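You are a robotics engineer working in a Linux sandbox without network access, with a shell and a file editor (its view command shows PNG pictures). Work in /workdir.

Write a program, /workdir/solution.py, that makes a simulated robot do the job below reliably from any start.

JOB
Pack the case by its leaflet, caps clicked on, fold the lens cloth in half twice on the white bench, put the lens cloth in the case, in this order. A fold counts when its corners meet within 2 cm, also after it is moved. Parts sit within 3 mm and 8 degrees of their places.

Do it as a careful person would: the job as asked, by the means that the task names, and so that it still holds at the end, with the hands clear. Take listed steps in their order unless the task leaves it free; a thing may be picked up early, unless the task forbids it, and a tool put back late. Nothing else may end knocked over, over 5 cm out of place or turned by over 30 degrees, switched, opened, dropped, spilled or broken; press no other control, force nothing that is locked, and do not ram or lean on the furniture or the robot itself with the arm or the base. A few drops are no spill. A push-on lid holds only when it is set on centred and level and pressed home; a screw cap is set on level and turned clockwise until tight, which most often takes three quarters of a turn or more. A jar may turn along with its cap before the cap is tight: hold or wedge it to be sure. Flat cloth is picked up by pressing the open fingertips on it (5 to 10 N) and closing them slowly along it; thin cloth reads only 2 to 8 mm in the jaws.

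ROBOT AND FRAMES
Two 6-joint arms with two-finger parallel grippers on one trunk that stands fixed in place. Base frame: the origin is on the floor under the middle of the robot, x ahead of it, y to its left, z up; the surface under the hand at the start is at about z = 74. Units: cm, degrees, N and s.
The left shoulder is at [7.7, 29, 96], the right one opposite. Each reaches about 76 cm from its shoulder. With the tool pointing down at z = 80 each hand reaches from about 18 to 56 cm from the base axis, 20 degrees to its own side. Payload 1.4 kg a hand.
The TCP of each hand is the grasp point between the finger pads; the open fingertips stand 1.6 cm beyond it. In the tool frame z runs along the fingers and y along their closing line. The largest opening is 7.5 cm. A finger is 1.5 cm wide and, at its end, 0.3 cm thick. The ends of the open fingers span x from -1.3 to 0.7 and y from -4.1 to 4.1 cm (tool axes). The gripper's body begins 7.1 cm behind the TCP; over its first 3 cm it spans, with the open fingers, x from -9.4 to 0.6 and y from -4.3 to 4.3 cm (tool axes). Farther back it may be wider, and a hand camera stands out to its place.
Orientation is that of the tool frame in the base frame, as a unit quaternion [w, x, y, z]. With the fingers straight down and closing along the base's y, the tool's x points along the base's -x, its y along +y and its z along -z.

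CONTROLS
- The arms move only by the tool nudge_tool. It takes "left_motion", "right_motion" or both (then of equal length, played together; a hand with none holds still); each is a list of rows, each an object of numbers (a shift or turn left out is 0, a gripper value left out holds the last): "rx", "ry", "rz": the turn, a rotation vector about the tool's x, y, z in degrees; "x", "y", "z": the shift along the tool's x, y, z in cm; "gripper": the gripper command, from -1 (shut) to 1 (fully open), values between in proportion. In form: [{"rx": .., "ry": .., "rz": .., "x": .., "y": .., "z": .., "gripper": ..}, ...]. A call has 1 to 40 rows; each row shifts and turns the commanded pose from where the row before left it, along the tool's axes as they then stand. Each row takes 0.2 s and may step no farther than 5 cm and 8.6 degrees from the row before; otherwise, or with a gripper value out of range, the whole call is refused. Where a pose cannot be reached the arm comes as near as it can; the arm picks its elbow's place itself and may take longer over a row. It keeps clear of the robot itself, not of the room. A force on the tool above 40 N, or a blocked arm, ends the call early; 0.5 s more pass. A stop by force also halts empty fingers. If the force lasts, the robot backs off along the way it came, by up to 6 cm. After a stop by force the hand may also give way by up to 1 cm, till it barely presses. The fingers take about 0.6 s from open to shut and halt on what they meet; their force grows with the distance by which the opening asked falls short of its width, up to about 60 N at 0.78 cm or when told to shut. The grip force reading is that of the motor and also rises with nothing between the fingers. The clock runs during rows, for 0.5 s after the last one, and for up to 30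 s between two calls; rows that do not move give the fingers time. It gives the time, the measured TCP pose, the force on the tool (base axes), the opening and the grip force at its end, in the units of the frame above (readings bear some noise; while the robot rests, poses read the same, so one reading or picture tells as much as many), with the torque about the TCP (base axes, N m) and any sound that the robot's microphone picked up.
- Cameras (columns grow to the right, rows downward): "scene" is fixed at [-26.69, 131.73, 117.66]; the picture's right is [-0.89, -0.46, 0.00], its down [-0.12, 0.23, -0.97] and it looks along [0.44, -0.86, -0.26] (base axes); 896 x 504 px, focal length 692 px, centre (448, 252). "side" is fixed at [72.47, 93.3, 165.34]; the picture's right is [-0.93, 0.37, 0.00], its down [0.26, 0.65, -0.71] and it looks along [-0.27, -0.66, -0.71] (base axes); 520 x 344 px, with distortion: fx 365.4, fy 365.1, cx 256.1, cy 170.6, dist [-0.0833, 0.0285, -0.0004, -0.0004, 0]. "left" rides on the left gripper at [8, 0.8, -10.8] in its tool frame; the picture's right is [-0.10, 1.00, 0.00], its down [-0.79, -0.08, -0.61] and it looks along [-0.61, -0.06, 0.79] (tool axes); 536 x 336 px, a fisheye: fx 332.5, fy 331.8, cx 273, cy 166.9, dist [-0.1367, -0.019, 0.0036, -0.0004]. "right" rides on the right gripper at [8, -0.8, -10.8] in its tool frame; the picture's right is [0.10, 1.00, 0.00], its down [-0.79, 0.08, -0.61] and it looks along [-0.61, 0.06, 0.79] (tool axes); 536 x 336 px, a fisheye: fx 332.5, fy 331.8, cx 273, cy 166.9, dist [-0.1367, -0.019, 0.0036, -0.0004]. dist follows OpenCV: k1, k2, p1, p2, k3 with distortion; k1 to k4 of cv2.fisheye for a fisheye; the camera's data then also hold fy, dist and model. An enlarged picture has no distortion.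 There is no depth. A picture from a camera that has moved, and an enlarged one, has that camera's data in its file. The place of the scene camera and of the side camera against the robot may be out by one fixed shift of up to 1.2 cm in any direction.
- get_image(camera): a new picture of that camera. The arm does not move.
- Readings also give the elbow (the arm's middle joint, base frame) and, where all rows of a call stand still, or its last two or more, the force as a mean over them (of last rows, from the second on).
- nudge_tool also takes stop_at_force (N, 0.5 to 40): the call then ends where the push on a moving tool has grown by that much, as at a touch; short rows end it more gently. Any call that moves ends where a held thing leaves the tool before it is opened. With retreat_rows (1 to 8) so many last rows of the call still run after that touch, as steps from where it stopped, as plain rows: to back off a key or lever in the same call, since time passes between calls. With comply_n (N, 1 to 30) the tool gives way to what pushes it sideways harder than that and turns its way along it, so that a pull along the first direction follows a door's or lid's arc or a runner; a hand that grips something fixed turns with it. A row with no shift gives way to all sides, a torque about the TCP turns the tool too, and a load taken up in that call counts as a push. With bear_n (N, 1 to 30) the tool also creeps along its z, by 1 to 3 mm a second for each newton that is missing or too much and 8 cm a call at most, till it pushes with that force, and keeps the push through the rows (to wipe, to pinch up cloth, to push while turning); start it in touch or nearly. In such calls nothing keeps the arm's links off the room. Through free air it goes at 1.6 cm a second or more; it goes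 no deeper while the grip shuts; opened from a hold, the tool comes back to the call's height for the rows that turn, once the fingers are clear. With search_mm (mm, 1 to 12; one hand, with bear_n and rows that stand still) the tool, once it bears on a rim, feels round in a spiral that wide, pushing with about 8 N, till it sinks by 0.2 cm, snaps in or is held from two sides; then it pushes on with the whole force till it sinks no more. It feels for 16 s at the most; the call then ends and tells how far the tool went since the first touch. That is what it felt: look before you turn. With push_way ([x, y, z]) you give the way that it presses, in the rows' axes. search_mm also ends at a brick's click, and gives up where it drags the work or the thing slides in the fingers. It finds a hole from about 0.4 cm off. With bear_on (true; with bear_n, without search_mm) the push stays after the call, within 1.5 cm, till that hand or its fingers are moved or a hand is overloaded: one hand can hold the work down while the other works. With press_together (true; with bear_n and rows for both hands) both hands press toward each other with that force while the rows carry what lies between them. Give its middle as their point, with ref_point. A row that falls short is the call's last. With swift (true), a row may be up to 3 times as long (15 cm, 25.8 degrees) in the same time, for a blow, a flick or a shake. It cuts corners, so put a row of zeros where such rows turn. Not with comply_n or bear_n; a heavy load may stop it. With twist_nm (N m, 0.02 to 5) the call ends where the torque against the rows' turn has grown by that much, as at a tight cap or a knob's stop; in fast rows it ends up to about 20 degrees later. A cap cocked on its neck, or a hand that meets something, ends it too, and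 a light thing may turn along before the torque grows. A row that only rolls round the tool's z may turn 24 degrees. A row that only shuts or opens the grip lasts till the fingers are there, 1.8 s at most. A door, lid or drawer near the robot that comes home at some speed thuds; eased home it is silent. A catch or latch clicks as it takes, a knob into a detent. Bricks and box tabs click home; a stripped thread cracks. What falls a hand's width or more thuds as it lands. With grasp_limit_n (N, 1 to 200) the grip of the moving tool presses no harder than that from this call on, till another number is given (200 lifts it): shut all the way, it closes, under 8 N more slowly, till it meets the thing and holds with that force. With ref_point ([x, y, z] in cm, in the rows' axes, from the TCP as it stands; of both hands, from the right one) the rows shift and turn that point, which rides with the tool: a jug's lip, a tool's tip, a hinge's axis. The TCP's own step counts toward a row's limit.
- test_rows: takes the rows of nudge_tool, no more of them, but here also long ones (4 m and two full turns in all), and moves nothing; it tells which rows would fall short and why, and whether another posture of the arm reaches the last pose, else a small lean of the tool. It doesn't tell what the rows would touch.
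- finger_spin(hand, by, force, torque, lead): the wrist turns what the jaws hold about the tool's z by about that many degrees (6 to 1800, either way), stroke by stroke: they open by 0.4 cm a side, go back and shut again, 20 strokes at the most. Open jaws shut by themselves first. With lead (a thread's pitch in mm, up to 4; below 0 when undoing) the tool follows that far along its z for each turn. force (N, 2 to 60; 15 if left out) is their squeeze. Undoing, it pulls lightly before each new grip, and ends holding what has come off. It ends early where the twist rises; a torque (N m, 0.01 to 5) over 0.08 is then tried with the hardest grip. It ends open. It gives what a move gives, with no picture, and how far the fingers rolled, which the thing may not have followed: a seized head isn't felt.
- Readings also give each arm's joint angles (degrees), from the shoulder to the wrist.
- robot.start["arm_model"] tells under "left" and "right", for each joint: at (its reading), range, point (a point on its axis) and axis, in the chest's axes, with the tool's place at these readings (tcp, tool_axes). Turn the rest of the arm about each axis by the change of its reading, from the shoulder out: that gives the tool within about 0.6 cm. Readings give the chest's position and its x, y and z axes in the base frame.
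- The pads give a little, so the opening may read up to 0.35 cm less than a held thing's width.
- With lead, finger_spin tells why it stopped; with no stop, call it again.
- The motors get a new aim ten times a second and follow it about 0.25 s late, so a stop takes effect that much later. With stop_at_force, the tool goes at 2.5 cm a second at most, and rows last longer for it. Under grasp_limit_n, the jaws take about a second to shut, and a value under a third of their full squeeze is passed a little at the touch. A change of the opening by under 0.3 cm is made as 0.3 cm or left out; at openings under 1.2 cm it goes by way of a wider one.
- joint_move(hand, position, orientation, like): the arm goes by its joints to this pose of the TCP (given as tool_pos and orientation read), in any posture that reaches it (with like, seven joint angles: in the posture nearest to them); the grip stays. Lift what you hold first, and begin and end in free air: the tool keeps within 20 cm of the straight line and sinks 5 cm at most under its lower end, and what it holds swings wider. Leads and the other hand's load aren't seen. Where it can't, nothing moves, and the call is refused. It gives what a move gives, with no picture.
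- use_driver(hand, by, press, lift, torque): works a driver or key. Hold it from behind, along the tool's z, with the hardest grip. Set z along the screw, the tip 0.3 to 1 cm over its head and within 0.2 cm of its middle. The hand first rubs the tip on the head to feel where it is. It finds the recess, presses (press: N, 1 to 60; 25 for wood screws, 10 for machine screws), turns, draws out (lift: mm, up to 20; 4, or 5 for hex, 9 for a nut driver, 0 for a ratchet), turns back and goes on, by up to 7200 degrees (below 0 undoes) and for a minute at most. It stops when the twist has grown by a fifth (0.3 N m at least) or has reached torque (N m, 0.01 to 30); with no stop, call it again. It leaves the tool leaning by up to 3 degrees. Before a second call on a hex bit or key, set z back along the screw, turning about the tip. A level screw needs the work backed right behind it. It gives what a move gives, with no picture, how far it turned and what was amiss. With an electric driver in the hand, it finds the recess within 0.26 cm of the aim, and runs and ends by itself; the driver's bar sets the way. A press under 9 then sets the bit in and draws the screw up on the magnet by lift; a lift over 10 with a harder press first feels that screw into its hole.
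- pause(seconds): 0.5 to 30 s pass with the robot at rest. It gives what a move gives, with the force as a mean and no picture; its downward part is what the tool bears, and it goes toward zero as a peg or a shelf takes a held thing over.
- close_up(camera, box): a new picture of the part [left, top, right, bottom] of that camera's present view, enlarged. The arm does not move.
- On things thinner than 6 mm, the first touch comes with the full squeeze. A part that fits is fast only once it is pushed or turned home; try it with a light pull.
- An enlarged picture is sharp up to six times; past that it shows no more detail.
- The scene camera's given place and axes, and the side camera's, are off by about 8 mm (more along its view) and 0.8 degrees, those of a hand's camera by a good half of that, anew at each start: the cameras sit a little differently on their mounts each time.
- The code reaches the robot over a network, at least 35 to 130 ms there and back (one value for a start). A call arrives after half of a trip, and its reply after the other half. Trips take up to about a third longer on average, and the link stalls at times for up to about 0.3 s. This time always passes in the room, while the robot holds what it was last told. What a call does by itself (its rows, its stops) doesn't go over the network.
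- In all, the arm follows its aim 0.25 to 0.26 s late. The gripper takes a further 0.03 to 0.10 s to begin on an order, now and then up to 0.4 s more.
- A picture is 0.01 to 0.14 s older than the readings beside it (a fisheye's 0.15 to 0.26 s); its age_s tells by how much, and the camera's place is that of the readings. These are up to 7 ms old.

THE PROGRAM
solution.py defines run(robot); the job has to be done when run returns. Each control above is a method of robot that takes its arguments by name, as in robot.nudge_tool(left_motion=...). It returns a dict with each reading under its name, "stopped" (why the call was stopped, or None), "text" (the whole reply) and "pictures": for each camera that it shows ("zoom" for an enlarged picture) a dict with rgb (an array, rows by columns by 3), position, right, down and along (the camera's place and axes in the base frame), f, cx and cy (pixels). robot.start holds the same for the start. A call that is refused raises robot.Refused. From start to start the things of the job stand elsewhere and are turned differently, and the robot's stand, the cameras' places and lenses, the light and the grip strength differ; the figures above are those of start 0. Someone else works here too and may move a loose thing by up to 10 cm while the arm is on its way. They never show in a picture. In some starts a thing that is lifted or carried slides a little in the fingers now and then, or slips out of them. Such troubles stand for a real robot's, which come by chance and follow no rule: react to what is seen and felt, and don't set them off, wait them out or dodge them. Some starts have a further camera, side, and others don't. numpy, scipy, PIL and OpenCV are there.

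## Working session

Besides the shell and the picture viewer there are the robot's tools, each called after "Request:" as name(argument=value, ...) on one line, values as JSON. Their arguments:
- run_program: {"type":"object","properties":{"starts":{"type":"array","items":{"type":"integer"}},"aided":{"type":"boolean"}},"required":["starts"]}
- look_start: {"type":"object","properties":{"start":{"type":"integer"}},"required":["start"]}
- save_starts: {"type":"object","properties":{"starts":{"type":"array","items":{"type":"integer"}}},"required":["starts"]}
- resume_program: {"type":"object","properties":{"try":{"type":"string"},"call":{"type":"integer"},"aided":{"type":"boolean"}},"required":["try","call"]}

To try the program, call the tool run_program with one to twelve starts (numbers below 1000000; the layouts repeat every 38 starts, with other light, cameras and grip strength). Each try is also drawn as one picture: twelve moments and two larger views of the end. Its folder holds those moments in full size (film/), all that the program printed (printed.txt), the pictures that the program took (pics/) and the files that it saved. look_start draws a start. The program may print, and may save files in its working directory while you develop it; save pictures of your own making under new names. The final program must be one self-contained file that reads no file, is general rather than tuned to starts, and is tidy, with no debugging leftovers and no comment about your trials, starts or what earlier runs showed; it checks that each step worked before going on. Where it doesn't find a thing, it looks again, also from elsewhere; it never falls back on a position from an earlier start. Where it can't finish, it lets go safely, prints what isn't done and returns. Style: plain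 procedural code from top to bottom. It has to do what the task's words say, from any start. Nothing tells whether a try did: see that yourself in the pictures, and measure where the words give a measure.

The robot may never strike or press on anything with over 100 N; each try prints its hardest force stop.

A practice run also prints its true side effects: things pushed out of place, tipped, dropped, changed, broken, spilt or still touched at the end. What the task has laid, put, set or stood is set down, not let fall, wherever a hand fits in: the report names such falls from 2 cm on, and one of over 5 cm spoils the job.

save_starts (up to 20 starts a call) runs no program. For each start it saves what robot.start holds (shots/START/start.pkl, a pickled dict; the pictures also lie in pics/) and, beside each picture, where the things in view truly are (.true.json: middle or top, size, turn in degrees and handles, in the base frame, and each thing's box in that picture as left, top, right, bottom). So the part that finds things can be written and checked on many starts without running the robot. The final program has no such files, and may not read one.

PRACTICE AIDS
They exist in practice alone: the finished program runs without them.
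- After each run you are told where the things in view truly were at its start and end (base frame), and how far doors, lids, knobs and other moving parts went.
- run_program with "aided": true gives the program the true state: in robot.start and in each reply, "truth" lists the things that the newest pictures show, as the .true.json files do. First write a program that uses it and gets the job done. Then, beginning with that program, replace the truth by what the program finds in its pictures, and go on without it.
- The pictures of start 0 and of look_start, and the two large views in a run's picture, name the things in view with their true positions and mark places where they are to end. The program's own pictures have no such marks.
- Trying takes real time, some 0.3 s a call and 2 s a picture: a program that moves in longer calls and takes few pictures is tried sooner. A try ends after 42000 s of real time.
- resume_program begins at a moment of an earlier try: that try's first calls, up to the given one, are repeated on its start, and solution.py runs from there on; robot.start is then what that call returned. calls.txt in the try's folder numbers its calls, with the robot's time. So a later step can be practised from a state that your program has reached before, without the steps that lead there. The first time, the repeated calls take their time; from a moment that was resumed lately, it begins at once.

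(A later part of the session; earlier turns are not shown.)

Request:
run_program(starts=[4225,4227,4229,4234,4240,4244,4246,4249,4251,4252,4255,4222], aided=true)

```text
start 4225: the program ran to its end; ended at 337 s after 166 calls; force stops 0; side effects: none; picture: runs/117_start4225/film.png
truly, at the start (base frame, cm): polish tin middle [43.4, -37.6, 75.6], turned 42.0 degrees; eye loupe middle [34.4, -46.5, 75.8], turned 152.0 degrees; lens brush middle [44.0, -51.9, 77.8], turned -9.0 degrees; dust blower middle [35.2, -36.9, 78.6], turned -162.0 degrees; swab tube middle [35.6, -5.1, 77.5], turned -11.0 degrees; lens cleaner middle [41.9, -13.5, 78.1], turned -81.0 degrees; cleaner cap middle [32.6, -11.4, 75.3], turned 15.0 degrees; swab cap middle [36.3, -22.3, 74.7], turned -86.0 degrees; polish cap middle [42.9, -28.5, 74.6], turned -90.0 degrees; lens cloth middle [51.3, 12.5, 74.0], its own corners [[39.1, 29.1, 74.1], [34.8, 1.3, 74.1], [62.7, -3.5, 74.1], [67.0, 24.3, 74.1]], 100% lying open; white bench top [64.0, -11.5, 74.0], turned -90.0 degrees; case top [58.0, -35.9, 74.5], turned -90.0 degrees; blue case middle [58.0, -29.5, 75.2], turned -90.0 degrees
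truly, at the end (base frame, cm): polish tin middle [43.4, -37.6, 75.6], turned 42.0 degrees; eye loupe middle [34.4, -46.5, 75.8], turned 152.0 degrees; lens brush middle [44.0, -51.9, 77.8], turned -9.0 degrees; dust blower middle [35.2, -36.9, 78.6], turned -162.0 degrees; swab tube middle [35.6, -5.1, 77.5], turned -11.0 degrees; lens cleaner middle [41.9, -13.5, 78.1], turned -81.0 degrees; cleaner cap middle [32.6, -11.4, 75.3], turned 15.0 degrees; swab cap middle [36.3, -22.3, 74.7], turned -86.0 degrees; polish cap middle [42.9, -28.5, 74.6], turned -90.0 degrees; lens cloth middle [45.7, 19.6, 74.4], its own corners [[53.5, 24.0, 74.1], [54.1, 24.1, 75.1], [54.1, 24.1, 75.2], [52.5, 23.6, 74.0]], 29% lying open; white bench top [64.0, -11.5, 74.0], turned -90.0 degrees; case top [58.0, -35.9, 74.5], turned -90.0 degrees; spot lens middle [42.5, 71.5, 74.5], turned -90.0 degrees; lamp hood middle [52.5, 68.0, 76.8], turned -90.0 degrees
{'H0': 1.3, 'H1': 0}
fold 1 gap 0.0 0.0 shear -0.7 -0.6 rel2 2.1/1.7

start 4227: the program ran to its end; ended at 338 s after 162 calls; force stops 0; side effects: none; picture: runs/117_start4227/film.png
truly, at the start (base frame, cm): polish tin middle [53.3, -41.5, 75.6], turned -95.0 degrees; eye loupe middle [44.3, -42.1, 75.8], turned -132.0 degrees; lens brush middle [38.7, -37.8, 77.8], turned -90.0 degrees; dust blower middle [41.2, -32.2, 78.6], turned -104.0 degrees; swab tube middle [43.7, -1.0, 77.5], turned 175.0 degrees; lens cleaner middle [43.8, -10.0, 78.1], turned -67.0 degrees; cleaner cap middle [37.1, -3.0, 75.3], turned 165.0 degrees; swab cap middle [37.5, -13.6, 74.7], turned -15.0 degrees; polish cap middle [40.8, -20.0, 74.6], turned -3.0 degrees; lens cloth middle [46.6, 22.4, 74.0], its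 own corners [[30.4, 35.2, 74.1], [33.7, 7.2, 74.1], [61.9, 10.1, 74.1], [58.6, 38.0, 74.1]], 100% lying open; white bench top [64.0, -1.5, 74.0], turned -90.0 degrees; case top [58.0, -25.9, 74.5], turned -90.0 degrees; blue case middle [58.0, -19.5, 75.2], turned -90.0 degrees
truly, at the end (base frame, cm): polish tin middle [53.3, -41.5, 75.6], turned -95.0 degrees; eye loupe middle [44.3, -42.1, 75.8], turned -132.0 degrees; lens brush middle [38.7, -37.8, 77.8], turned -90.0 degrees; dust blower middle [41.2, -32.2, 78.6], turned -104.0 degrees; swab tube middle [43.7, -1.0, 77.5], turned 175.0 degrees; lens cleaner middle [43.8, -10.0, 78.1], turned -67.0 degrees; cleaner cap middle [37.1, -3.0, 75.3], turned 165.0 degrees; swab cap middle [37.5, -13.6, 74.7], turned -15.0 degrees; polish cap middle [40.8, -20.0, 74.6], turned -3.0 degrees; lens cloth middle [40.3, 21.3, 74.4], its own corners [[46.9, 28.5, 74.2], [47.2, 28.3, 74.2], [46.3, 28.2, 75.3], [46.1, 27.7, 74.1]], 27% lying open; white bench top [64.0, -1.5, 74.0], turned -90.0 degrees; case top [58.0, -25.9, 74.5], turned -90.0 degrees
{'H0': 0.7, 'H1': 0.2}
fold 1 gap 0.5 0.2 shear -0.5 -0.4 rel2 1.4/1.3

start 4229: the program ran to its end; ended at 336 s after 165 calls; force stops 0; side effects: none; picture: runs/117_start4229/film.png
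truly, at the start (base frame, cm): polish tin middle [38.0, -22.0, 75.6], turned -149.0 degrees; eye loupe middle [39.4, -46.9, 75.8], turned -65.0 degrees; lens brush middle [28.4, -19.5, 77.8], turned 173.0 degrees; dust blower middle [30.0, -39.6, 78.6], turned -156.0 degrees; swab tube middle [38.0, -32.6, 77.5], turned -173.0 degrees; lens cleaner middle [34.2, -14.1, 78.1], turned 105.0 degrees; cleaner cap middle [33.0, -5.1, 75.3], turned 153.0 degrees; swab cap middle [38.8, -6.2, 74.7], turned -56.0 degrees; polish cap middle [29.2, -28.3, 74.6], turned 79.0 degrees; lens cloth middle [51.2, 20.3, 74.0], its own corners [[39.4, 37.3, 74.1], [34.4, 9.7, 74.1], [62.2, 4.1, 74.1], [67.3, 31.7, 74.1]], 100% lying open; white bench top [59.0, -6.5, 74.0], turned -90.0 degrees; case top [53.0, -30.9, 74.5], turned -90.0 degrees; blue case middle [53.0, -24.5, 75.2], turned -90.0 degrees; leaflet middle [78.4, -24.5, 87.3], turned -92.0 degrees
truly, at the end (base frame, cm): polish tin middle [38.0, -22.0, 75.6], turned -149.0 degrees; eye loupe middle [39.4, -46.9, 75.8], turned -65.0 degrees; lens brush middle [28.4, -19.5, 77.8], turned 173.0 degrees; dust blower middle [30.0, -39.6, 78.6], turned -156.0 degrees; swab tube middle [38.0, -32.6, 77.5], turned -173.0 degrees; lens cleaner middle [34.2, -14.1, 78.1], turned 105.0 degrees; cleaner cap middle [33.0, -5.1, 75.3], turned 153.0 degrees; swab cap middle [38.8, -6.2, 74.7], turned -56.0 degrees; polish cap middle [29.2, -28.3, 74.6], turned 79.0 degrees; lens cloth middle [48.6, 10.0, 74.4], its own corners [[58.3, 9.4, 74.2], [58.1, 9.0, 75.1], [57.8, 10.2, 75.4], [57.3, 9.4, 74.1]], 28% lying open; white bench top [59.0, -6.5, 74.0], turned -90.0 degrees; case top [53.0, -30.9, 74.5], turned -90.0 degrees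; lamp hood middle [47.5, 73.0, 76.8], turned -90.0 degrees; spot lens middle [37.5, 76.5, 74.5], turned -90.0 degrees
{'H0': 0.4, 'H1': -0.3}
fold 1 gap 0.3 -0.2 shear -0.4 -0.4 rel2 1.6/1.2

start 4234: the program ran to its end; ended at 350 s after 174 calls; force stops 0; side effects: none; picture: runs/117_start4234/film.png
truly, at the start (base frame, cm): polish tin middle [29.6, -48.2, 75.6], turned -25.0 degrees; eye loupe middle [34.9, -38.5, 75.8], turned -33.0 degrees; lens brush middle [37.1, -10.3, 77.8], turned -92.0 degrees; dust blower middle [47.9, -50.8, 78.6], turned 155.0 degrees; swab tube middle [39.2, -18.5, 77.5], turned -17.0 degrees; lens cleaner middle [38.2, -27.8, 78.1], turned 75.0 degrees; cleaner cap middle [28.9, -7.1, 75.3], turned 17.0 degrees; swab cap middle [32.0, -21.4, 74.7], turned -118.0 degrees; polish cap middle [30.3, -27.8, 74.6], turned 95.0 degrees; lens cloth middle [44.5, 19.3, 74.0], its own corners [[28.4, 32.2, 74.1], [31.5, 4.2, 74.1], [59.7, 6.9, 74.1], [56.6, 34.8, 74.1]], 100% lying open; white bench top [59.0, -6.5, 74.0], turned -90.0 degrees; case top [53.0, -30.9, 74.5], turned -90.0 degrees; blue case middle [53.0, -24.5, 75.2], turned -90.0 degrees
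truly, at the end (base frame, cm): polish tin middle [29.6, -48.2, 75.6], turned -25.0 degrees; eye loupe middle [34.9, -38.5, 75.8], turned -33.0 degrees; lens brush middle [37.1, -10.3, 77.8], turned -92.0 degrees; dust blower middle [47.9, -50.8, 78.6], turned 155.0 degrees; swab tube middle [39.2, -18.5, 77.5], turned -17.0 degrees; lens cleaner middle [38.2, -27.8, 78.1], turned 75.0 degrees; cleaner cap middle [28.9, -7.1, 75.3], turned 17.0 degrees; swab cap middle [32.0, -21.4, 74.7], turned -118.0 degrees; polish cap middle [30.3, -27.8, 74.6], turned 95.0 degrees; lens cloth middle [41.1, 15.8, 74.5], its own corners [[49.2, 20.6, 74.1], [48.4, 21.8, 74.2], [47.6, 22.4, 74.4], [47.9, 21.4, 74.1]], 28% lying open; white bench top [59.0, -6.5, 74.0], turned -90.0 degrees; case top [53.0, -30.9, 74.5], turned -90.0 degrees; lamp hood middle [47.5, 73.0, 76.8], turned -90.0 degrees; spot lens middle [37.5, 76.5, 74.5], turned -90.0 degrees
{'H0': 1.3, 'H1': 0}
fold 1 gap -0.6 -0.0 shear -1.6 -1.4 rel2 2.4/2.4

start 4240: the program ran to its end; ended at 350 s after 163 calls; force stops 0; side effects: none; picture: runs/117_start4240/film.png
truly, at the start (base frame, cm): polish tin middle [49.0, -54.1, 75.6], turned -162.0 degrees; eye loupe middle [41.5, -50.0, 75.8], turned 3.0 degrees; lens brush middle [36.5, -15.6, 77.8], turned -137.0 degrees; dust blower middle [50.1, -47.1, 78.6], turned 0.0 degrees; swab tube middle [35.7, -32.0, 77.5], turned -96.0 degrees; lens cleaner middle [36.0, -7.7, 78.1], turned 35.0 degrees; cleaner cap middle [29.1, -2.5, 75.3], turned 54.0 degrees; swab cap middle [29.4, -8.0, 74.7], turned -114.0 degrees; polish cap middle [28.9, -26.9, 74.6], turned -93.0 degrees; lens cloth middle [45.4, 16.6, 74.0], its own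 corners [[27.5, 27.0, 74.1], [34.8, -0.2, 74.1], [62.3, 6.6, 74.1], [55.1, 33.8, 74.1]], 100% lying open; white bench top [59.0, -6.5, 74.0], turned -90.0 degrees; case top [53.0, -30.9, 74.5], turned -90.0 degrees; blue case middle [53.0, -24.5, 75.2], turned -90.0 degrees
truly, at the end (base frame, cm): polish tin middle [49.0, -54.1, 75.6], turned -162.0 degrees; eye loupe middle [41.5, -50.0, 75.8], turned 3.0 degrees; lens brush middle [36.5, -15.6, 77.8], turned -137.0 degrees; dust blower middle [50.1, -47.1, 78.6], turned 0.0 degrees; swab tube middle [35.7, -32.0, 77.5], turned -96.0 degrees; lens cleaner middle [36.0, -7.7, 78.1], turned 35.0 degrees; cleaner cap middle [36.0, -1.8, 75.3], turned 53.0 degrees; swab cap middle [29.4, -8.0, 74.7], turned -114.0 degrees; polish cap middle [28.9, -26.9, 74.6], turned -93.0 degrees; lens cloth middle [42.3, 20.5, 74.4], its own corners [[48.9, 27.6, 74.2], [49.3, 27.3, 75.0], [48.4, 27.6, 75.4], [48.0, 26.9, 74.1]], 27% lying open; white bench top [59.0, -6.5, 74.0], turned -90.0 degrees; case top [53.0, -30.9, 74.5], turned -90.0 degrees
{'H0': 0.7, 'H1': 0.2}
fold 1 gap 0.4 0.0 shear -0.4 -0.5 rel2 1.6/1.4

start 4244: the program ran to its end; ended at 340 s after 166 calls; force stops 0; side effects: none; picture: runs/117_start4244/film.png
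truly, at the start (base frame, cm): polish tin middle [24.5, -43.8, 75.6], turned -166.0 degrees; eye loupe middle [31.7, -46.7, 75.8], turned -68.0 degrees; lens brush middle [36.9, -8.7, 77.8], turned 71.0 degrees; dust blower middle [27.4, -25.4, 78.6], turned -96.0 degrees; swab tube middle [21.1, -27.7, 77.5], turned 174.0 degrees; lens cleaner middle [30.7, -11.7, 78.1], turned -71.0 degrees; cleaner cap middle [26.6, -4.8, 75.3], turned -125.0 degrees; swab cap middle [34.0, -21.5, 74.7], turned 68.0 degrees; polish cap middle [30.3, -33.4, 74.6], turned 87.0 degrees; lens cloth middle [45.2, 15.0, 74.0], its own corners [[28.1, 26.5, 74.1], [33.5, -1.1, 74.1], [61.4, 3.9, 74.1], [56.0, 31.5, 74.1]], 100% lying open; white bench top [54.0, -11.5, 74.0], turned -90.0 degrees; case top [48.0, -35.9, 74.5], turned -90.0 degrees; blue case middle [48.0, -29.5, 75.2], turned -90.0 degrees
truly, at the end (base frame, cm): polish tin middle [24.5, -43.8, 75.6], turned -166.0 degrees; eye loupe middle [31.7, -46.7, 75.8], turned -68.0 degrees; lens brush middle [36.9, -8.7, 77.8], turned 71.0 degrees; dust blower middle [27.4, -25.4, 78.6], turned -96.0 degrees; swab tube middle [21.1, -27.7, 77.5], turned 174.0 degrees; lens cleaner middle [30.7, -11.7, 78.1], turned -71.0 degrees; cleaner cap middle [26.6, -4.8, 75.3], turned -125.0 degrees; swab cap middle [34.0, -21.5, 74.7], turned 68.0 degrees; polish cap middle [30.3, -33.4, 74.6], turned 87.0 degrees; lens cloth middle [51.2, 15.0, 74.3], its own corners [[60.7, 12.6, 74.2], [60.6, 12.7, 75.0], [60.1, 13.5, 75.4], [59.7, 12.7, 74.1]], 27% lying open; white bench top [54.0, -11.5, 74.0], turned -90.0 degrees; case top [48.0, -35.9, 74.5], turned -90.0 degrees; lamp hood middle [42.5, 68.0, 76.8], turned -90.0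 degrees; spot lens middle [32.5, 71.5, 74.5], turned -90.0 degrees; blue case middle [48.0, -29.5, 75.2], turned -90.0 degrees; spot reflector middle [42.0, 77.5, 75.4], turned -90.0 degrees
{'H0': 0.4, 'H1': -0.3}
fold 1 gap 0.6 -0.1 shear -0.2 -0.2 rel2 1.6/1.1

start 4246: the program ran to its end; ended at 343 s after 169 calls; force stops 0; side effects: none; picture: runs/117_start4246/film.png
truly, at the start (base frame, cm): polish tin middle [31.9, -49.0, 75.6], turned 156.0 degrees; eye loupe middle [27.2, -8.5, 75.8], turned -173.0 degrees; lens brush middle [28.0, -39.9, 77.8], turned 86.0 degrees; dust blower middle [27.3, -31.8, 78.6], turned -60.0 degrees; swab tube middle [22.6, -0.5, 77.5], turned 57.0 degrees; lens cleaner middle [34.0, -23.5, 78.1], turned -11.0 degrees; cleaner cap middle [20.8, -12.0, 75.3], turned 12.0 degrees; swab cap middle [34.5, -6.0, 74.7], turned -114.0 degrees; polish cap middle [25.0, -22.5, 74.6], turned -104.0 degrees; lens cloth middle [37.3, 14.9, 74.0], its own corners [[20.5, 26.9, 74.1], [25.1, -0.9, 74.1], [53.2, 3.3, 74.1], [48.6, 31.1, 74.1]], 100% lying open; white bench top [54.0, -6.5, 74.0], turned -90.0 degrees; case top [48.0, -30.9, 74.5], turned -90.0 degrees; blue case middle [48.0, -24.5, 75.2], turned -90.0 degrees
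truly, at the end (base frame, cm): polish tin middle [31.9, -49.0, 75.6], turned 156.0 degrees; eye loupe middle [27.2, -8.5, 75.8], turned -173.0 degrees; lens brush middle [28.0, -39.9, 77.8], turned 86.0 degrees; dust blower middle [27.3, -31.8, 78.6], turned -60.0 degrees; swab tube middle [22.6, -0.5, 77.5], turned 57.0 degrees; lens cleaner middle [34.0, -23.5, 78.1], turned -11.0 degrees; cleaner cap middle [20.8, -12.0, 75.3], turned 12.0 degrees; swab cap middle [34.5, -6.0, 74.7], turned -114.0 degrees; polish cap middle [25.0, -22.5, 74.6], turned -104.0 degrees; lens cloth middle [36.6, 12.9, 74.4], its own corners [[41.8, 21.2, 74.2], [42.2, 20.8, 75.2], [41.2, 20.9, 75.3], [41.3, 20.3, 74.1]], 27% lying open; white bench top [54.0, -6.5, 74.0], turned -90.0 degrees; case top [48.0, -30.9, 74.5], turned -90.0 degrees; lamp hood middle [42.5, 73.0, 76.8], turned -90.0 degrees; spot lens middle [32.5, 76.5, 74.5], turned -90.0 degrees; blue case middle [48.0, -24.5, 75.2], turned -90.0 degrees; lamp hood middle [52.5, 73.0, 76.8], turned -90.0 degrees
{'H0': 1.3, 'H1': 0}
fold 1 gap 0.7 -0.3 shear -0.0 -0.1 rel2 1.5/1.0

start 4249: the program ran to its end; ended at 393 s after 198 calls; force stops 0; side effects: none; picture: runs/117_start4249/film.png
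truly, at the start (base frame, cm): polish tin middle [51.3, -58.2, 75.6], turned 174.0 degrees; eye loupe middle [38.6, -42.1, 75.8], turned 130.0 degrees; lens brush middle [39.8, -29.0, 77.8], turned 91.0 degrees; dust blower middle [46.3, -45.0, 78.6], turned 27.0 degrees; swab tube middle [38.0, -14.0, 77.5], turned -73.0 degrees; lens cleaner middle [47.5, -13.6, 78.1], turned 67.0 degrees; cleaner cap middle [39.0, -5.4, 75.3], turned 16.0 degrees; swab cap middle [46.6, -23.0, 74.7], turned 4.0 degrees; polish cap middle [37.8, -34.8, 74.6], turned -165.0 degrees; lens cloth middle [61.0, 10.7, 74.0], its own corners [[45.4, 24.2, 74.1], [47.4, -3.8, 74.1], [75.7, -2.4, 74.1], [73.8, 25.7, 74.1]], 100% lying open; white bench top [69.0, -11.5, 74.0], turned -90.0 degrees; case top [63.0, -35.9, 74.5], turned -90.0 degrees; blue case middle [63.0, -29.5, 75.2], turned -90.0 degrees
truly, at the end (base frame, cm): polish tin middle [51.3, -58.2, 75.6], turned 174.0 degrees; eye loupe middle [38.6, -42.1, 75.8], turned 130.0 degrees; lens brush middle [39.8, -29.0, 77.8], turned 91.0 degrees; dust blower middle [46.3, -45.0, 78.6], turned 27.0 degrees; swab tube middle [38.0, -14.0, 77.5], turned -73.0 degrees; lens cleaner middle [47.5, -13.6, 78.1], turned 67.0 degrees; cleaner cap middle [39.0, -5.4, 75.3], turned 16.0 degrees; swab cap middle [46.6, -23.0, 74.7], turned 4.0 degrees; polish cap middle [37.8, -34.8, 74.6], turned -165.0 degrees; lens cloth middle [45.4, 13.9, 74.4], its own corners [[53.5, 19.5, 74.1], [53.4, 19.1, 75.1], [52.1, 19.7, 75.4], [52.3, 19.2, 74.1]], 28% lying open; white bench top [69.0, -11.5, 74.0], turned -90.0 degrees; case top [63.0, -35.9, 74.5], turned -90.0 degrees; spot lens middle [47.5, 71.5, 74.5], turned -90.0 degrees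; lamp hood middle [57.5, 68.0, 76.8], turned -90.0 degrees
{'H0': 0.7, 'H1': 0.2}
fold 1 gap -0.5 0.0 shear -0.7 -0.6 rel2 1.9/1.4

start 4251: the program ran to its end; ended at 364 s after 180 calls; force stops 0; side effects: none; picture: runs/117_start4251/film.png
truly, at the start (base frame, cm): polish tin middle [53.5, -48.6, 75.6], turned -31.0 degrees; eye loupe middle [34.9, -36.9, 75.8], turned 24.0 degrees; lens brush middle [44.1, -18.2, 77.8], turned -146.0 degrees; dust blower middle [42.5, -24.7, 78.6], turned -19.0 degrees; swab tube middle [43.8, -45.5, 77.5], turned 70.0 degrees; lens cleaner middle [44.2, -5.4, 78.1], turned 149.0 degrees; cleaner cap middle [39.0, -12.3, 75.3], turned -94.0 degrees; swab cap middle [32.2, -6.5, 74.7], turned 108.0 degrees; polish cap middle [35.4, -26.6, 74.6], turned -93.0 degrees; lens cloth middle [48.3, 18.5, 74.0], its own corners [[30.3, 28.5, 74.1], [38.0, 1.5, 74.1], [65.4, 8.8, 74.1], [57.7, 35.8, 74.1]], 100% lying open; white bench top [64.0, -6.5, 74.0], turned -90.0 degrees; case top [58.0, -30.9, 74.5], turned -90.0 degrees; blue case middle [58.0, -24.5, 75.2], turned -90.0 degrees
truly, at the end (base frame, cm): polish tin middle [53.5, -48.6, 75.6], turned -31.0 degrees; eye loupe middle [34.9, -36.9, 75.8], turned 24.0 degrees; lens brush middle [44.1, -18.2, 77.8], turned -146.0 degrees; dust blower middle [42.5, -24.7, 78.6], turned -19.0 degrees; swab tube middle [43.8, -45.5, 77.5], turned 70.0 degrees; lens cleaner middle [44.2, -5.4, 78.1], turned 149.0 degrees; cleaner cap middle [39.0, -12.3, 75.3], turned -94.0 degrees; swab cap middle [32.2, -6.5, 74.7], turned 108.0 degrees; polish cap middle [35.4, -26.6, 74.6], turned -93.0 degrees; lens cloth middle [51.6, 9.8, 74.5], its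 own corners [[60.6, 10.6, 74.2], [61.2, 8.3, 74.7], [61.3, 8.8, 75.0], [60.0, 10.6, 74.1]], 28% lying open; white bench top [64.0, -6.5, 74.0], turned -90.0 degrees; case top [58.0, -30.9, 74.5], turned -90.0 degrees; spot lens middle [42.5, 76.5, 74.5], turned -90.0 degrees; lamp hood middle [52.5, 73.0, 76.8], turned -90.0 degrees
{'H0': 0.4, 'H1': -0.3}
fold 1 gap 0.3 -0.3 shear -0.1 -0.1 rel2 2.7/2.6

start 4252: the program ran to its end; ended at 409 s after 197 calls; force stops 0; side effects: none; picture: runs/117_start4252/film.png
truly, at the start (base frame, cm): polish tin middle [38.5, -44.4, 75.6], turned 34.0 degrees; eye loupe middle [51.5, -50.4, 75.8], turned 106.0 degrees; lens brush middle [44.8, -8.2, 77.8], turned -150.0 degrees; dust blower middle [39.3, -31.8, 78.6], turned 4.0 degrees; swab tube middle [43.3, -17.0, 77.5], turned 13.0 degrees; lens cleaner middle [43.8, -1.0, 78.1], turned -171.0 degrees; cleaner cap middle [33.5, -2.6, 75.3], turned 9.0 degrees; swab cap middle [37.6, -13.7, 74.7], turned -79.0 degrees; polish cap middle [35.4, -21.8, 74.6], turned -101.0 degrees; lens cloth middle [55.3, 21.7, 74.0], its own corners [[41.4, 37.0, 74.1], [40.0, 8.9, 74.1], [68.3, 7.0, 74.1], [69.7, 35.1, 74.1]], 100% lying open; white bench top [64.0, -1.5, 74.0], turned -90.0 degrees; case top [58.0, -25.9, 74.5], turned -90.0 degrees; blue case middle [58.0, -19.5, 75.2], turned -90.0 degrees
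truly, at the end (base frame, cm): polish tin middle [38.5, -44.4, 75.6], turned 34.0 degrees; eye loupe middle [51.5, -50.4, 75.8], turned 106.0 degrees; lens brush middle [44.9, -8.1, 77.8], turned -149.0 degrees; dust blower middle [39.3, -31.8, 78.6], turned 4.0 degrees; swab tube middle [43.3, -17.0, 77.5], turned 13.0 degrees; lens cleaner middle [43.8, -1.0, 78.1], turned -171.0 degrees; cleaner cap middle [33.5, -2.6, 75.3], turned 9.0 degrees; swab cap middle [37.6, -13.7, 74.7], turned -79.0 degrees; polish cap middle [35.4, -21.8, 74.6], turned -101.0 degrees; lens cloth middle [41.7, 13.6, 74.5], its own corners [[47.5, 20.5, 74.2], [48.4, 20.2, 75.2], [47.7, 20.6, 75.4], [47.4, 20.2, 74.1]], 27% lying open; white bench top [64.0, -1.5, 74.0], turned -90.0 degrees; case top [58.0, -25.9, 74.5], turned -90.0 degrees
{'H0': 1.3, 'H1': 0}
fold 1 gap -0.4 -0.3 shear -0.5 -0.6 rel2 1.5/1.0

start 4255: the program ran to its end; ended at 371 s after 176 calls; force stops 0; side effects: none; picture: runs/117_start4255/film.png
truly, at the start (base frame, cm): polish tin middle [39.8, -46.5, 75.6], turned 29.0 degrees; eye loupe middle [27.1, -30.8, 75.8], turned 98.0 degrees; lens brush middle [32.3, -48.7, 77.8], turned 157.0 degrees; dust blower middle [25.4, -47.4, 78.6], turned -102.0 degrees; swab tube middle [34.0, -21.8, 77.5], turned -12.0 degrees; lens cleaner middle [32.8, -6.8, 78.1], turned 87.0 degrees; cleaner cap middle [27.2, -4.9, 75.3], turned 129.0 degrees; swab cap middle [31.9, -12.5, 74.7], turned 155.0 degrees; polish cap middle [25.6, -22.6, 74.6], turned -92.0 degrees; lens cloth middle [40.9, 20.4, 74.0], its own corners [[30.1, 38.1, 74.1], [23.5, 10.7, 74.1], [51.0, 3.6, 74.1], [57.5, 31.0, 74.1]], 100% lying open; white bench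 top [54.0, -6.5, 74.0], turned -90.0 degrees; case top [48.0, -30.9, 74.5], turned -90.0 degrees; blue case middle [48.0, -24.5, 75.2], turned -90.0 degrees; leaflet middle [74.3, -27.0, 87.3], turned -83.0 degrees
truly, at the end (base frame, cm): polish tin middle [39.8, -46.5, 75.6], turned 29.0 degrees; eye loupe middle [27.1, -30.8, 75.8], turned 98.0 degrees; lens brush middle [32.3, -48.7, 77.8], turned 157.0 degrees; dust blower middle [25.4, -47.4, 78.6], turned -102.0 degrees; swab tube middle [34.0, -21.8, 77.5], turned -12.0 degrees; lens cleaner middle [32.8, -6.8, 78.1], turned 87.0 degrees; cleaner cap middle [27.2, -4.9, 75.3], turned 129.0 degrees; swab cap middle [31.9, -12.5, 74.7], turned 155.0 degrees; polish cap middle [25.6, -22.6, 74.6], turned -92.0 degrees; lens cloth middle [37.1, 17.1, 74.4], its own corners [[39.7, 26.0, 74.2], [40.1, 26.4, 74.8], [39.2, 26.3, 75.5], [39.9, 25.1, 74.1]], 28% lying open; white bench top [54.0, -6.5, 74.0], turned -90.0 degrees; case top [48.0, -30.9, 74.5], turned -90.0 degrees; lamp hood middle [42.5, 73.0, 76.8], turned -90.0 degrees; spot lens middle [32.5, 76.5, 74.5], turned -90.0 degrees; blue case middle [48.0, -24.5, 75.2], turned -90.0 degrees; lamp hood middle [52.5, 73.0, 76.8], turned -90.0 degrees
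{'H0': 0.7, 'H1': 0.2}
fold 1 gap 0.8 -0.1 shear -0.2 -0.2 rel2 2.0/1.4

start 4222: the program ran to its end; ended at 342 s after 174 calls; force stops 0; side effects: none; picture: runs/117_start4222/film.png
truly, at the start (base frame, cm): polish tin middle [31.2, -34.3, 75.6], turned -82.0 degrees; eye loupe middle [37.9, -22.4, 75.8], turned -93.0 degrees; lens brush middle [37.7, -28.2, 77.8], turned 51.0 degrees; dust blower middle [34.0, -43.2, 78.6], turned 106.0 degrees; swab tube middle [38.0, -8.8, 77.5], turned -84.0 degrees; lens cleaner middle [29.7, -26.4, 78.1], turned -116.0 degrees; cleaner cap middle [36.3, -3.0, 75.3], turned 171.0 degrees; swab cap middle [28.4, -4.0, 74.7], turned -64.0 degrees; polish cap middle [29.4, -19.3, 74.6], turned -78.0 degrees; lens cloth middle [47.6, 25.7, 74.0], its own corners [[33.2, 40.5, 74.1], [32.8, 12.4, 74.1], [61.1, 11.4, 74.1], [61.6, 39.5, 74.1]], 100% lying open; white bench top [59.0, -1.5, 74.0], turned -90.0 degrees; case top [53.0, -25.9, 74.5], turned -90.0 degrees; blue case middle [53.0, -19.5, 75.2], turned -90.0 degrees
truly, at the end (base frame, cm): polish tin middle [31.2, -34.3, 75.6], turned -82.0 degrees; eye loupe middle [37.9, -22.4, 75.8], turned -93.0 degrees; lens brush middle [37.7, -28.2, 77.8], turned 51.0 degrees; dust blower middle [34.0, -43.2, 78.6], turned 106.0 degrees; swab tube middle [38.0, -8.8, 77.5], turned -84.0 degrees; lens cleaner middle [29.7, -26.4, 78.1], turned -116.0 degrees; cleaner cap middle [43.5, -0.9, 75.3], turned 172.0 degrees; swab cap middle [28.4, -4.0, 74.7], turned -64.0 degrees; polish cap middle [29.4, -19.3, 74.6], turned -78.0 degrees; lens cloth middle [50.5, 11.4, 74.4], its own corners [[57.9, 8.7, 74.1], [59.9, 9.5, 74.1], [60.3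, 9.1, 75.2], [58.7, 10.8, 74.1]], 30% lying open; white bench top [59.0, -1.5, 74.0], turned -90.0 degrees; case top [53.0, -25.9, 74.5], turned -90.0 degrees; lamp hood middle [47.5, 78.0, 76.8], turned -90.0 degrees
{'H0': 0.4, 'H1': -0.3}
fold 1 gap -1.3 -0.1 shear -1.9 -1.7 rel2 2.7/2.4
```

```bash
cd /workdir; for s in 4225 4234 4246 4252 4227 4240 4249 4255 4229 4244 4251 4222; do echo == $s; grep -h -E "H0|fold 1" runs/117_start$s/printed.txt; grep -h -E "^LG|leans" runs/117_start$s/*.txt | grep -v printed; done; ls runs/117_start4225
```

```text
== 4225
{'H0': 1.3, 'H1': 0}
fold 1 gap 0.0 0.0 shear -0.7 -0.6 rel2 2.1/1.7 
aim leans [ 0. 35.  0.] [ 0. 40.  0.]
LG first 0.27 0.71 0.27 -0.36 0.65 0.84 1.1 1.1 1.77 13.34 6.79
LG c0 0.7 0.59 0.12 -0.08 0.77 0.76 1.1 1.2 1.88 14.32 0.02
LG c1 0.7 0.59 0.12 -0.08 0.77 0.76 1.1 1.2 1.88 14.88 0.03
LG c2 0.86 0.57 0.12 -0.08 0.89 0.68 1.1 1.2 1.97 15.45 0.01
LG c3 0.97 0.54 0.12 -0.08 0.91 0.58 1.1 1.2 2.01 16.25 0.05
LG second 1.02 0.5 0.0 0.0 0.91 0.58 1.1 1.2 2.06 16.02 6.66
LG free 1.02 0.5 0.0 0.0 0.91 0.58 1.1 1.2 2.06 16.02 16.82
== 4234
{'H0': 1.3, 'H1': 0}
fold 1 gap -0.6 -0.0 shear -1.6 -1.4 rel2 2.4/2.4 
aim leans [ 0. 35.  0.] [ 0. 40.  0.]
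LG first -0.89 1.01 1.32 -0.54 1.23 -0.65 0.0 0.1 2.7 14.0 6.8
LG c0 -0.7 1.12 1.03 -0.66 1.33 -0.74 0.0 0.4 2.65 14.31 0.08
LG c1 -0.5 1.08 0.72 -0.57 1.23 -0.75 0.0 0.4 2.32 14.61 0.06
LG c2 -0.39 0.98 0.72 -0.57 1.23 -0.75 0.1 0.3 2.16 14.61 0.1
LG c3 -0.34 1.04 0.63 -0.57 1.24 -0.85 0.0 0.4 2.2 14.92 0.04
LG second -0.6 1.08 0.82 -0.57 1.33 -0.74 0.1 0.3 2.43 14.41 7.04
LG free -0.6 1.08 0.82 -0.57 1.33 -0.74 0.1 0.3 2.43 14.41 17.2
== 4246
{'H0': 1.3, 'H1': 0}
fold 1 gap 0.7 -0.3 shear -0.0 -0.1 rel2 1.5/1.0 
aim leans [ 0. 35.  0.] [ 0. 40.  0.]
LG first 0.05 0.14 1.1 -0.49 0.71 0.81 1.1 1.3 1.53 14.18 7.15
LG c0 0.24 0.08 0.91 -0.42 0.71 0.81 1.1 1.3 1.54 14.52 0.03
LG c1 0.3 -0.05 0.63 -0.32 0.8 0.78 1.1 1.2 1.51 14.62 0.11
LG c2 0.3 -0.05 0.6 -0.42 0.77 0.69 1.1 1.2 1.48 15.24 0.06
LG c3 0.16 -0.0 0.91 -0.42 0.8 0.78 1.1 1.2 1.51 15.65 0.05
LG second 0.17 0.05 0.91 -0.42 0.77 0.69 1.1 1.2 1.51 15.21 7.11
LG free 0.17 0.05 0.91 -0.42 0.77 0.69 1.1 1.2 1.51 15.21 16.7
== 4252
{'H0': 1.3, 'H1': 0}
fold 1 gap -0.4 -0.3 shear -0.5 -0.6 rel2 1.5/1.0 
aim leans [ 0. 35.  0.] [ 0. 40.  0.]
LG first 0.15 0.15 1.3 -0.6 0.2 0.3 1.1 1.4 1.57 13.7 6.93
LG c0 0.35 0.05 1.0 -0.6 0.1 0.3 1.1 1.3 1.42 14.9 0.02
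LG c1 0.4 0.05 0.8 -0.6 0.2 0.3 1.1 1.3 1.42 15.5 0.0
LG c2 0.5 0.05 0.8 -0.6 0.2 0.3 1.1 1.3 1.49 15.5 0.11
LG c3 0.65 0.0 0.6 -0.5 0.1 0.3 1.1 1.3 1.49 15.8 0.1
LG second 0.6 0.05 0.7 -0.4 0.1 0.3 1.1 1.3 1.49 15.0 5.46
LG free 0.6 0.05 0.7 -0.4 0.1 0.3 1.1 1.3 1.49 15.0 16.56
== 4227
{'H0': 0.7, 'H1': 0.2}
fold 1 gap 0.5 0.2 shear -0.5 -0.4 rel2 1.4/1.3 
aim leans [ 0. 35.  0.] [ 0. 40.  0.]
LG first 0.2 0.2 1.2 -0.02 0.81 0.79 0.1 1.2 1.63 14.43 6.84
LG c0 0.25 0.25 1.0 0.08 0.71 0.79 0.1 1.3 1.57 14.52 0.12
LG c1 0.35 0.14 0.8 0.09 0.71 0.79 0.1 1.3 1.45 14.72 0.1
LG c2 0.25 0.15 0.9 0.09 0.81 0.79 0.1 1.3 1.5 14.72 0.08
LG c3 0.3 0.15 0.9 0.09 0.71 0.79 0.1 1.3 1.5 14.72 0.14
LG second 0.25 0.15 0.9 0.09 0.81 0.79 0.1 1.2 1.42 14.23 7.08
LG free 0.25 0.15 0.9 0.09 0.81 0.79 0.1 1.2 1.42 14.23 16.98
== 4240
{'H0': 0.7, 'H1': 0.2}
fold 1 gap 0.4 0.0 shear -0.4 -0.5 rel2 1.6/1.4 
aim leans [ 0. 35.  0.] [ 0. 40.  0.]
LG first 0.5 0.15 1.2 -0.6 0.8 0.7 0.9 1.3 1.76 14.99 6.98
LG c0 0.65 0.05 1.0 -0.4 0.9 0.7 0.9 1.3 1.85 14.99 0.08
LG c1 0.45 0.15 1.0 -0.4 0.9 0.7 0.9 1.3 1.69 14.99 0.09
LG c2 0.7 0.0 0.5 -0.2 0.9 0.6 0.9 1.2 1.68 15.19 0.04
LG c3 0.35 0.2 1.0 -0.4 0.9 0.6 0.9 1.3 1.61 15.19 0.15
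LG second 0.4 0.2 0.9 -0.3 0.9 0.7 0.9 1.3 1.63 14.89 7.08
LG free 0.4 0.2 0.9 -0.3 0.9 0.7 0.9 1.3 1.63 14.89 16.67
== 4249
{'H0': 0.7, 'H1': 0.2}
fold 1 gap -0.5 0.0 shear -0.7 -0.6 rel2 1.9/1.4 
aim leans [ 0. 35.  0.] [ 0. 40.  0.]
LG first -0.15 -0.0 1.31 -0.48 1.2 0.31 1.1 1.3 1.91 15.59 6.77
LG c0 -0.05 -0.0 1.21 -0.49 1.1 0.31 1.0 1.3 1.77 15.69 0.1
LG c1 -0.15 -0.0 1.21 -0.49 1.1 0.31 1.0 1.3 1.84 15.69 0.14
LG c2 -0.05 -0.0 1.21 -0.49 1.1 0.31 1.0 1.3 1.77 15.69 0.06
LG c3 -0.15 -0.0 1.21 -0.49 1.1 0.31 1.0 1.3 1.84 15.69 0.09
LG second -0.15 0.05 1.31 -0.58 1.2 0.31 1.0 1.3 1.92 15.19 6.75
LG free -0.15 0.05 1.31 -0.58 1.2 0.31 1.0 1.3 1.92 15.19 16.63
== 4255
{'H0': 0.7, 'H1': 0.2}
fold 1 gap 0.8 -0.1 shear -0.2 -0.2 rel2 2.0/1.4 
aim leans [12. 40.  0.] [ 0. 40.  0.]
LG first 0.16 0.79 0.98 -0.23 0.1 0.92 0.7 1.4 1.97 13.51 7.37
LG c0 0.11 0.81 1.07 -0.26 0.1 0.92 0.7 1.4 2.01 13.51 0.24
LG c1 0.16 0.79 0.88 -0.19 0.19 0.88 0.7 1.4 1.94 13.51 0.13
LG c2 0.11 0.81 0.98 -0.23 0.19 0.88 0.7 1.4 1.97 13.51 0.19
LG c3 0.16 0.79 0.88 -0.19 0.19 0.88 0.7 1.4 1.94 13.51 0.09
LG second 0.11 0.81 0.88 -0.19 0.1 0.92 0.7 1.4 1.97 12.78 7.3
LG free 0.11 0.81 0.88 -0.19 0.1 0.92 0.7 1.4 1.97 12.78 16.57
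== 4229
{'H0': 0.4, 'H1': -0.3}
fold 1 gap 0.3 -0.2 shear -0.4 -0.4 rel2 1.6/1.2 
aim leans [ 0. 35.  0.] [ 0. 40.  0.]
LG first 0.1 0.05 1.2 -0.29 0.39 0.8 1.0 1.3 1.46 13.38 7.04
LG c0 0.2 0.05 1.1 -0.39 0.69 0.71 1.0 1.3 1.5 17.2 0.0
LG c1 -0.05 0.25 0.91 -0.79 0.79 0.51 1.0 1.3 1.58 20.54 -0.06
LG c2 -0.0 0.3 0.81 -0.89 0.79 0.51 1.0 1.3 1.64 21.55 -0.28
LG c3 0.05 0.25 0.71 -0.89 0.79 0.41 1.0 1.3 1.58 21.55 -0.27
LG second 0.15 0.2 0.31 -1.2 1.0 0.01 1.0 1.3 1.61 24.31 6.77
LG free 0.15 0.2 0.31 -1.2 1.0 0.01 1.0 1.3 1.61 24.31 16.72
== 4244
{'H0': 0.4, 'H1': -0.3}
fold 1 gap 0.6 -0.1 shear -0.2 -0.2 rel2 1.6/1.1 
aim leans [ 0. 35.  0.] [ 0. 40.  0.]
LG first -0.35 0.35 1.2 -0.2 0.7 0.7 1.0 1.3 1.77 14.4 6.86
LG c0 -0.05 0.35 0.6 -0.1 0.7 0.6 0.9 1.3 1.48 17.5 -0.04
LG c1 -0.15 0.45 0.9 -0.3 0.8 0.6 0.9 1.3 1.59 20.1 0.02
LG c2 -0.05 0.45 0.8 -0.5 0.9 0.4 0.9 1.3 1.58 22.49 -0.08
LG c3 -0.05 0.4 0.8 -0.5 0.9 0.3 0.9 1.3 1.58 22.79 -0.2
LG second 0.15 0.45 0.5 -0.8 1.0 -0.1 0.9 1.3 1.62 25.98 6.79
LG free 0.15 0.45 0.5 -0.8 1.0 -0.1 0.9 1.3 1.62 25.98 17.12
== 4251
{'H0': 0.4, 'H1': -0.3}
fold 1 gap 0.3 -0.3 shear -0.1 -0.1 rel2 2.7/2.6 
aim leans [ 0. 35.  0.] [ 0. 40.  0.]
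LG first 0.91 -0.39 1.01 -0.69 0.19 0.5 1.0 1.3 1.87 14.5 7.03
LG c0 1.61 -0.58 0.0 -0.3 0.19 0.5 0.4 0.6 1.83 15.5 -0.06
LG c1 1.81 -0.92 0.0 -0.3 0.19 0.4 0.4 0.7 2.16 18.12 -0.03
LG c2 1.77 -1.48 0.0 -0.3 0.5 0.31 0.5 0.8 2.55 21.34 0.03
LG c3 1.62 -1.48 0.01 -0.4 0.4 0.21 0.5 0.8 2.46 22.25 -0.25
LG second 0.98 -2.04 -0.09 -0.5 0.6 0.01 0.6 0.9 2.66 25.91 6.73
LG free 0.98 -2.04 -0.09 -0.5 0.6 0.01 0.6 0.9 2.66 25.91 16.91
== 4222
{'H0': 0.4, 'H1': -0.3}
fold 1 gap -1.3 -0.1 shear -1.9 -1.7 rel2 2.7/2.4 
aim leans [ 0. 35.  0.] [ 0. 40.  0.]
LG first 0.89 1.24 -0.26 -0.25 1.43 -1.66 0.0 0.9 2.39 13.82 6.8
LG c0 1.37 1.12 -0.49 -0.09 1.17 -1.92 0.0 1.0 2.56 17.19 0.02
LG c1 1.77 0.59 -0.53 0.1 0.43 -2.26 0.0 1.1 2.7 21.53 0.05
LG c2 1.72 0.58 -0.53 0.1 0.52 -2.24 0.0 1.1 2.63 21.55 -0.16
LG c3 1.72 0.58 -0.53 0.1 0.52 -2.24 0.0 1.1 2.63 21.55 -0.18
LG second 1.85 -0.11 -0.47 0.32 -0.4 -2.21 0.0 1.1 2.67 24.75 7.03
LG free 1.85 -0.11 -0.47 0.32 -0.4 -2.21 0.0 1.1 2.67 24.75 17.38
calls.txt
d.pkl
film
film.png
log.txt
pics
printed.txt
solution.py
```

```bash
cd /workdir/dev; cat lg.py; cat z4.py; cat z9.py; cat p9.py
```

```text
from stg import *
np.set_printoptions(precision=2,suppress=True,linewidth=170,floatmode='fixed',sign=' ')
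def load(*runs):
    out={}
    for r in runs:
        for d in sorted(glob.glob('/workdir/runs/%s_*'%r)):
            L={l.split()[1]:np.array(l.split()[2:],float) for l in open(d+'/log.txt') if l.startswith('LG')}
            L['var']=open(d+'/printed.txt').readline();R=rows(d+'/log.txt');L['w']=R['way2'][0][4] if 'way2' in R else 0;out[d[-4:]]=L
    return out
def steps(D,key,tags):
    A=np.array([[L[t] for t in tags] for L in D.values() if key in L['var'] and all(t in L for t in tags)]);print(key,len(A),'   Pu Pv d dv e ev z1 z2 max')
    for t,x in zip(tags[1:],np.diff(A,axis=1).transpose(1,0,2)): print('%8s'%t,x.mean(0),x.std(0)[:6])
if __name__=='__main__':
    D=load('112')
    for s,L in D.items(): print(s,L['w'],L['var'][-5:-2],f(*L['first']),'| comb',f(*(L['borne']-L['first'])[[0,2,4]]),'|',f(*L['free']))
    for k in('2.5','4.5'): steps(D,k,['first','combed','borne','second','free'])
    for k in('loop','crease'): steps(D,k,['free','slid','gripped','up','on','bay','out','down','end'])

def pack_case(): pass
def verdict(): pass
def stow(*a): pass
_run4=run
def run(robot):
    globals().update(VAR.get(START,{}))
    if START in VAR: print(VAR[START])
    try: _run4(robot)
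    except Exception: log(traceback.format_exc());print('CRASH',traceback.format_exc()[-200:])
    dump()
VAR={}
def tipstate(tag,way,stays):
    r=tc();c=np.zeros((4,3)) if r is None else np.c_[(r[:,:2]-FR['o'])@np.c_[FR['u'],[-FR['u'][1],FR['u'][0]]],r[:,2]-74]
    log('  ',tag,*['| %.2f %.1f %.1f'%(fingertips(h)@way+opening(h)/2-stays[h],np.degrees(tool_now(h)[2,1]*np.sign(tool_now(h)[:3,1]@way)),opening(h)) for h in SIDE],c[:,0].round(1),c[1:3,2].round(1))

FR['pics']=()
_note2=note
def note(tag):
    _note2(tag)
    if tag in ZOOM and not MOCK:
        v=look('left');z=close_look(v,fingertips('left')*[1,1,0]+[0,0,75 if tag in('free2','rel2') else fingertips('left')[2]+.5],5);save(tag,cv2.resize((z['image']*z['white']).clip(0,255).astype(np.uint8)[...,::-1],(240,240),interpolation=cv2.INTER_AREA))
ZOOM=('lifted2','laid2','free2','rel2')
def starts(k,n=12): return [2204+38*(k+i//3)+(11,4,30)[i%3] for i in range(n)]


# ---------------------------------------------------------------- the job

def let_cloth_go():
    """Lowers what the hands hold of the cloth, lets go and gets the hands out of the way."""
    holding = [hand for hand in SIDE if opening(hand) < 1.2]
    if holding:
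        follow(paths_to({hand: tool_now(hand) for hand in holding},
                        {hand: shift(z=on_map(W['floor'], fingertips(hand)) + 1.5 - fingertips(hand)[2]) @ tool_now(hand)
                         for hand in holding}, 1))
        unpinch(holding, 4)
    back_off()
    park_both()


def fold_cloth():
    """Folds the cloth twice, looking at its outline before and after each step. Gives the packet's rectangle."""
    piece = rectangle(W['cloth']) if len(W['cloth']) else (apply(W['scene']['case'], [-8, 35, 0])[:2], 90, 40, 40)
    piece, slides = rectangle(see_cloth('left', piece)), 0
    side = (piece[2] + piece[3]) / 2
    for _ in range(10):
        try:
            if min(piece[2:]) > .75 * side:
                slides += 1
                if slides > 4 or not bring_near(piece, .8 * slides):
                    note(('stage', 'FLAT', piece))
                    piece = fold_first(piece)
            elif piece[3] > .75 * side:
                note(('stage', 'STRIP', piece))
                piece = fold_second(piece)
            elif piece[2] < .75 * side:
                note(('stage', 'PACKET', piece))
                return piece
        except Trouble:
            note(('trouble',))
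            let_cloth_go()
        piece = rectangle(see_cloth('left', piece), piece[1])
    raise Trouble('the cloth does not get folded')


def run(robot):
    W.update({'robot': robot, 'reply': robot.start, 'heard': '', 'active': None, 'command': {}, 'open view': {},
              'scene': {}, 'lost': {}, 'missed': [], 'clicked': set(), 'adrift': set(),
              'whites': {hand: [] for hand in SIDE}})
    for key, value in (('offset', np.zeros(6)), ('drift', np.zeros(3)), ('mount', np.eye(4)), ('sag', np.zeros(6)),
                       ('squeeze', 200)):
        W[key] = dict.fromkeys(SIDE, value)
    to_do = ['packing the case', 'folding the cloth', 'putting the cloth in the case']
    try:
        views = survey()
        W['front'], W['cloth'] = find_front(views), cloth_outline(views)[0]
        pack_case()
        to_do.pop(0)
        note(('stage', 'PACKED', None))
        W['floor'] = floor_map(1.5)
        packet = fold_cloth()
        to_do.pop(0)
        stow(packet, packet[1] + 135)
        to_do.pop(0)
        park(W['active'])
    except Trouble as trouble:
        note(('trouble',))
        print('Not done: %s, as %s.' % (', '.join(to_do) or 'parking the hand', trouble))
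        with contextlib.suppress(Trouble):
            let_cloth_go() if 'floor' in W else back_off()
```

```bash
cd /workdir/dev; cat fl2.py; python3 fl2.py 116 117; cat stg.py
```

```text
from stg import *
for r in sys.argv[1:]:
    for d in sorted(glob.glob('/workdir/runs/%s_*'%r)):
        T=open(d+'/log.txt').read();R=rows(d+'/log.txt')
        if 'strip' not in R: continue
        u,v,z,*o=R['strip'][0];m=re.findall(r'^fold (.*)',T,re.M)[-1];fl=re.findall(r'STAGE FLAT.*array\(\[(.*?)\]\), (.*?), (.*?), (.*?)\)',T)[-1]
        s='%s L%-2d'%(d[-4:],int(d[-4:])%38)+' s,g,n '+f(u[0]-u[3],v[0]-v[3],v[1]-v[2])
        if 'rel2' in R: u,v,z,mx,*o=R['rel2'][0];s+=' w %.2f P %s = %.1f'%(R['way2'][0][4],f((u[1]+u[2]-u[0]-u[3])/2,(v[1]+v[2]-v[0]-v[3])/2),mx)
        print(s,'|',np.array(fl[0].split(','),float).round(),round(float(fl[1])),'|',re.sub(' +',' ',m),'again' if 'aim again' in T else '',*['N' for l in T.split('\n') if l.startswith(('aim left','aim right')) and 'None' in l])
4222 L4  s,g,n +1.8 -1.3 -.1 w 0.20 P +1.9 -.1 = 2.7 | [46. 26.] 87 | [47.14 7.64] -10 [ 0. 35. 0.] [ 0. 15. 0.] 
4225 L7  s,g,n +.7 +.0 +.0 w 0.26 P +1.1 +.5 = 2.1 | [51. 13.] 79 | [48.13 10.58] -10 [12. 25. 0.] [ 0. 15. 0.] 
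4227 L9  s,g,n +.5 +.4 +.2 w 0.44 P +.3 +.2 = 1.4 | [47. 22.] 96 | [46. 13.76] 0 [ 0. 35. 0.] [ 0. 15. 0.] 
4229 L11 s,g,n +.4 +.3 -.2 w 0.42 P +.2 +.2 = 1.6 | [51. 21.] 78 | [47.25 6.17] 0 [ 0. 35. 0.] [ 0. 15. 0.] 
4234 L16 s,g,n +1.6 -.6 -.0 w 0.20 P -.5 +1.0 = 2.4 | [44. 19.] 96 | [47. 9.22] 0 [ 0. 25. 0.] [ 0. 15. 0.] 
4240 L22 s,g,n +.4 +.4 +.0 w 0.48 P +.4 +.2 = 1.6 | [46. 18.] 104 | [47.5 13.63] 0 [ 0. 35. 0.] [ 0. 15. 0.] 
4244 L26 s,g,n +.2 +.5 -.1 w 0.25 P +.1 +.5 = 1.6 | [45. 15.] 100 | [47.5 10.63] 0 [ 0. 25. 0.] [ 0. 15. 0.] 
4246 L28 s,g,n +.0 +.7 -.3 w 0.29 P +.2 +.1 = 1.5 | [37. 15.] 98 | [44.16 7.95] 20 [ 0. 25. 0.] [ 0. 15. 0.] 
4249 L31 s,g,n +.7 -.4 +.0 w 0.22 P -.1 +.0 = 1.9 | [53. 13.] 94 | [50.75 6.19] 0 [ 0. 35. 0.] [ 0. 15. 0.] 
4251 L33 s,g,n +.1 +.3 -.3 w 0.42 P +.9 -2.1 = 2.7 | [47. 18.] 105 | [47.25 6.17] 0 [-12. 35. 0.] [ 0. 15. 0.] 
4252 L34 s,g,n +.5 -.4 -.3 w 0.34 P +.6 +.1 = 1.5 | [51. 20.] 89 | [46.5 7.64] 0 [ 0. 35. 0.] [ 0. 15. 0.] 
4255 L37 s,g,n +.2 +.8 -.1 w 0.44 P +.1 +.7 = 2.0 | [41. 22.] 78 | [44.87 12.54] 20 [ 0. 25. 0.] [ 0. 15. 0.] 
"""per-stage corner mismatches: python3 stg.py run [run..]"""
import sys,glob,re,numpy as np
def rows(f):
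    out={}
    for l in open(f):
        m=re.match(r'(\w+)\s+u \[(.*?)\] v \[(.*?)\] z \[(.*?)\] max (\S+) w (\S+) (\S+)(?: \[(.*?)\])?',l)
        if m: out.setdefault(m[1],[]).append([np.array(m[i].split(),float) for i in (2,3,4)]+[float(m[5]),float(m[6]),float(m[7]),np.array((m[8] or '0 0 0').split(),float)])
    return out
def f(*a): return ' '.join(('%+.1f'%x).replace('0.','.') if abs(x)<.95 else '%+.1f'%x for x in a)
if __name__=='__main__':
  for r in sys.argv[1:]:
    for d in sorted(glob.glob('/workdir/runs/%s_*'%r)):
        try: R=rows(d+'/log.txt')
        except Exception: continue
        s=d.split('/')[-1].replace('_start',':')
        for t in ('strip','shut2','way2'):
            if t in R: u,v,z,*o=R[t][-1 if t=='shut2' else 0];s+=' |%s %s'%(t[:2],f(u[0]-u[3],v[0]-v[3]))+(' n %s'%f(v[1]-v[2]) if t=='strip' else ' z %.1f %.1f w %.2f %.2f'%(z[1],z[2],o[1],o[2]) if t=='shut2' else '')
        for t in ('rel2','end2'):
            if t in R:
                u,v,z,m,*o=R[t][0];s+=' |%s 03 %s 12 %s P %s z %.1f %.1f = %.1f'%(t[:3],f(u[0]-u[3],v[0]-v[3]),f(u[1]-u[2],v[1]-v[2]),f((u[1]+u[2]-u[0]-u[3])/2,(v[1]+v[2]-v[0]-v[3])/2),z[1],z[2],m) if t=='rel2' else ' > %.1f'%m
        print(s)
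```

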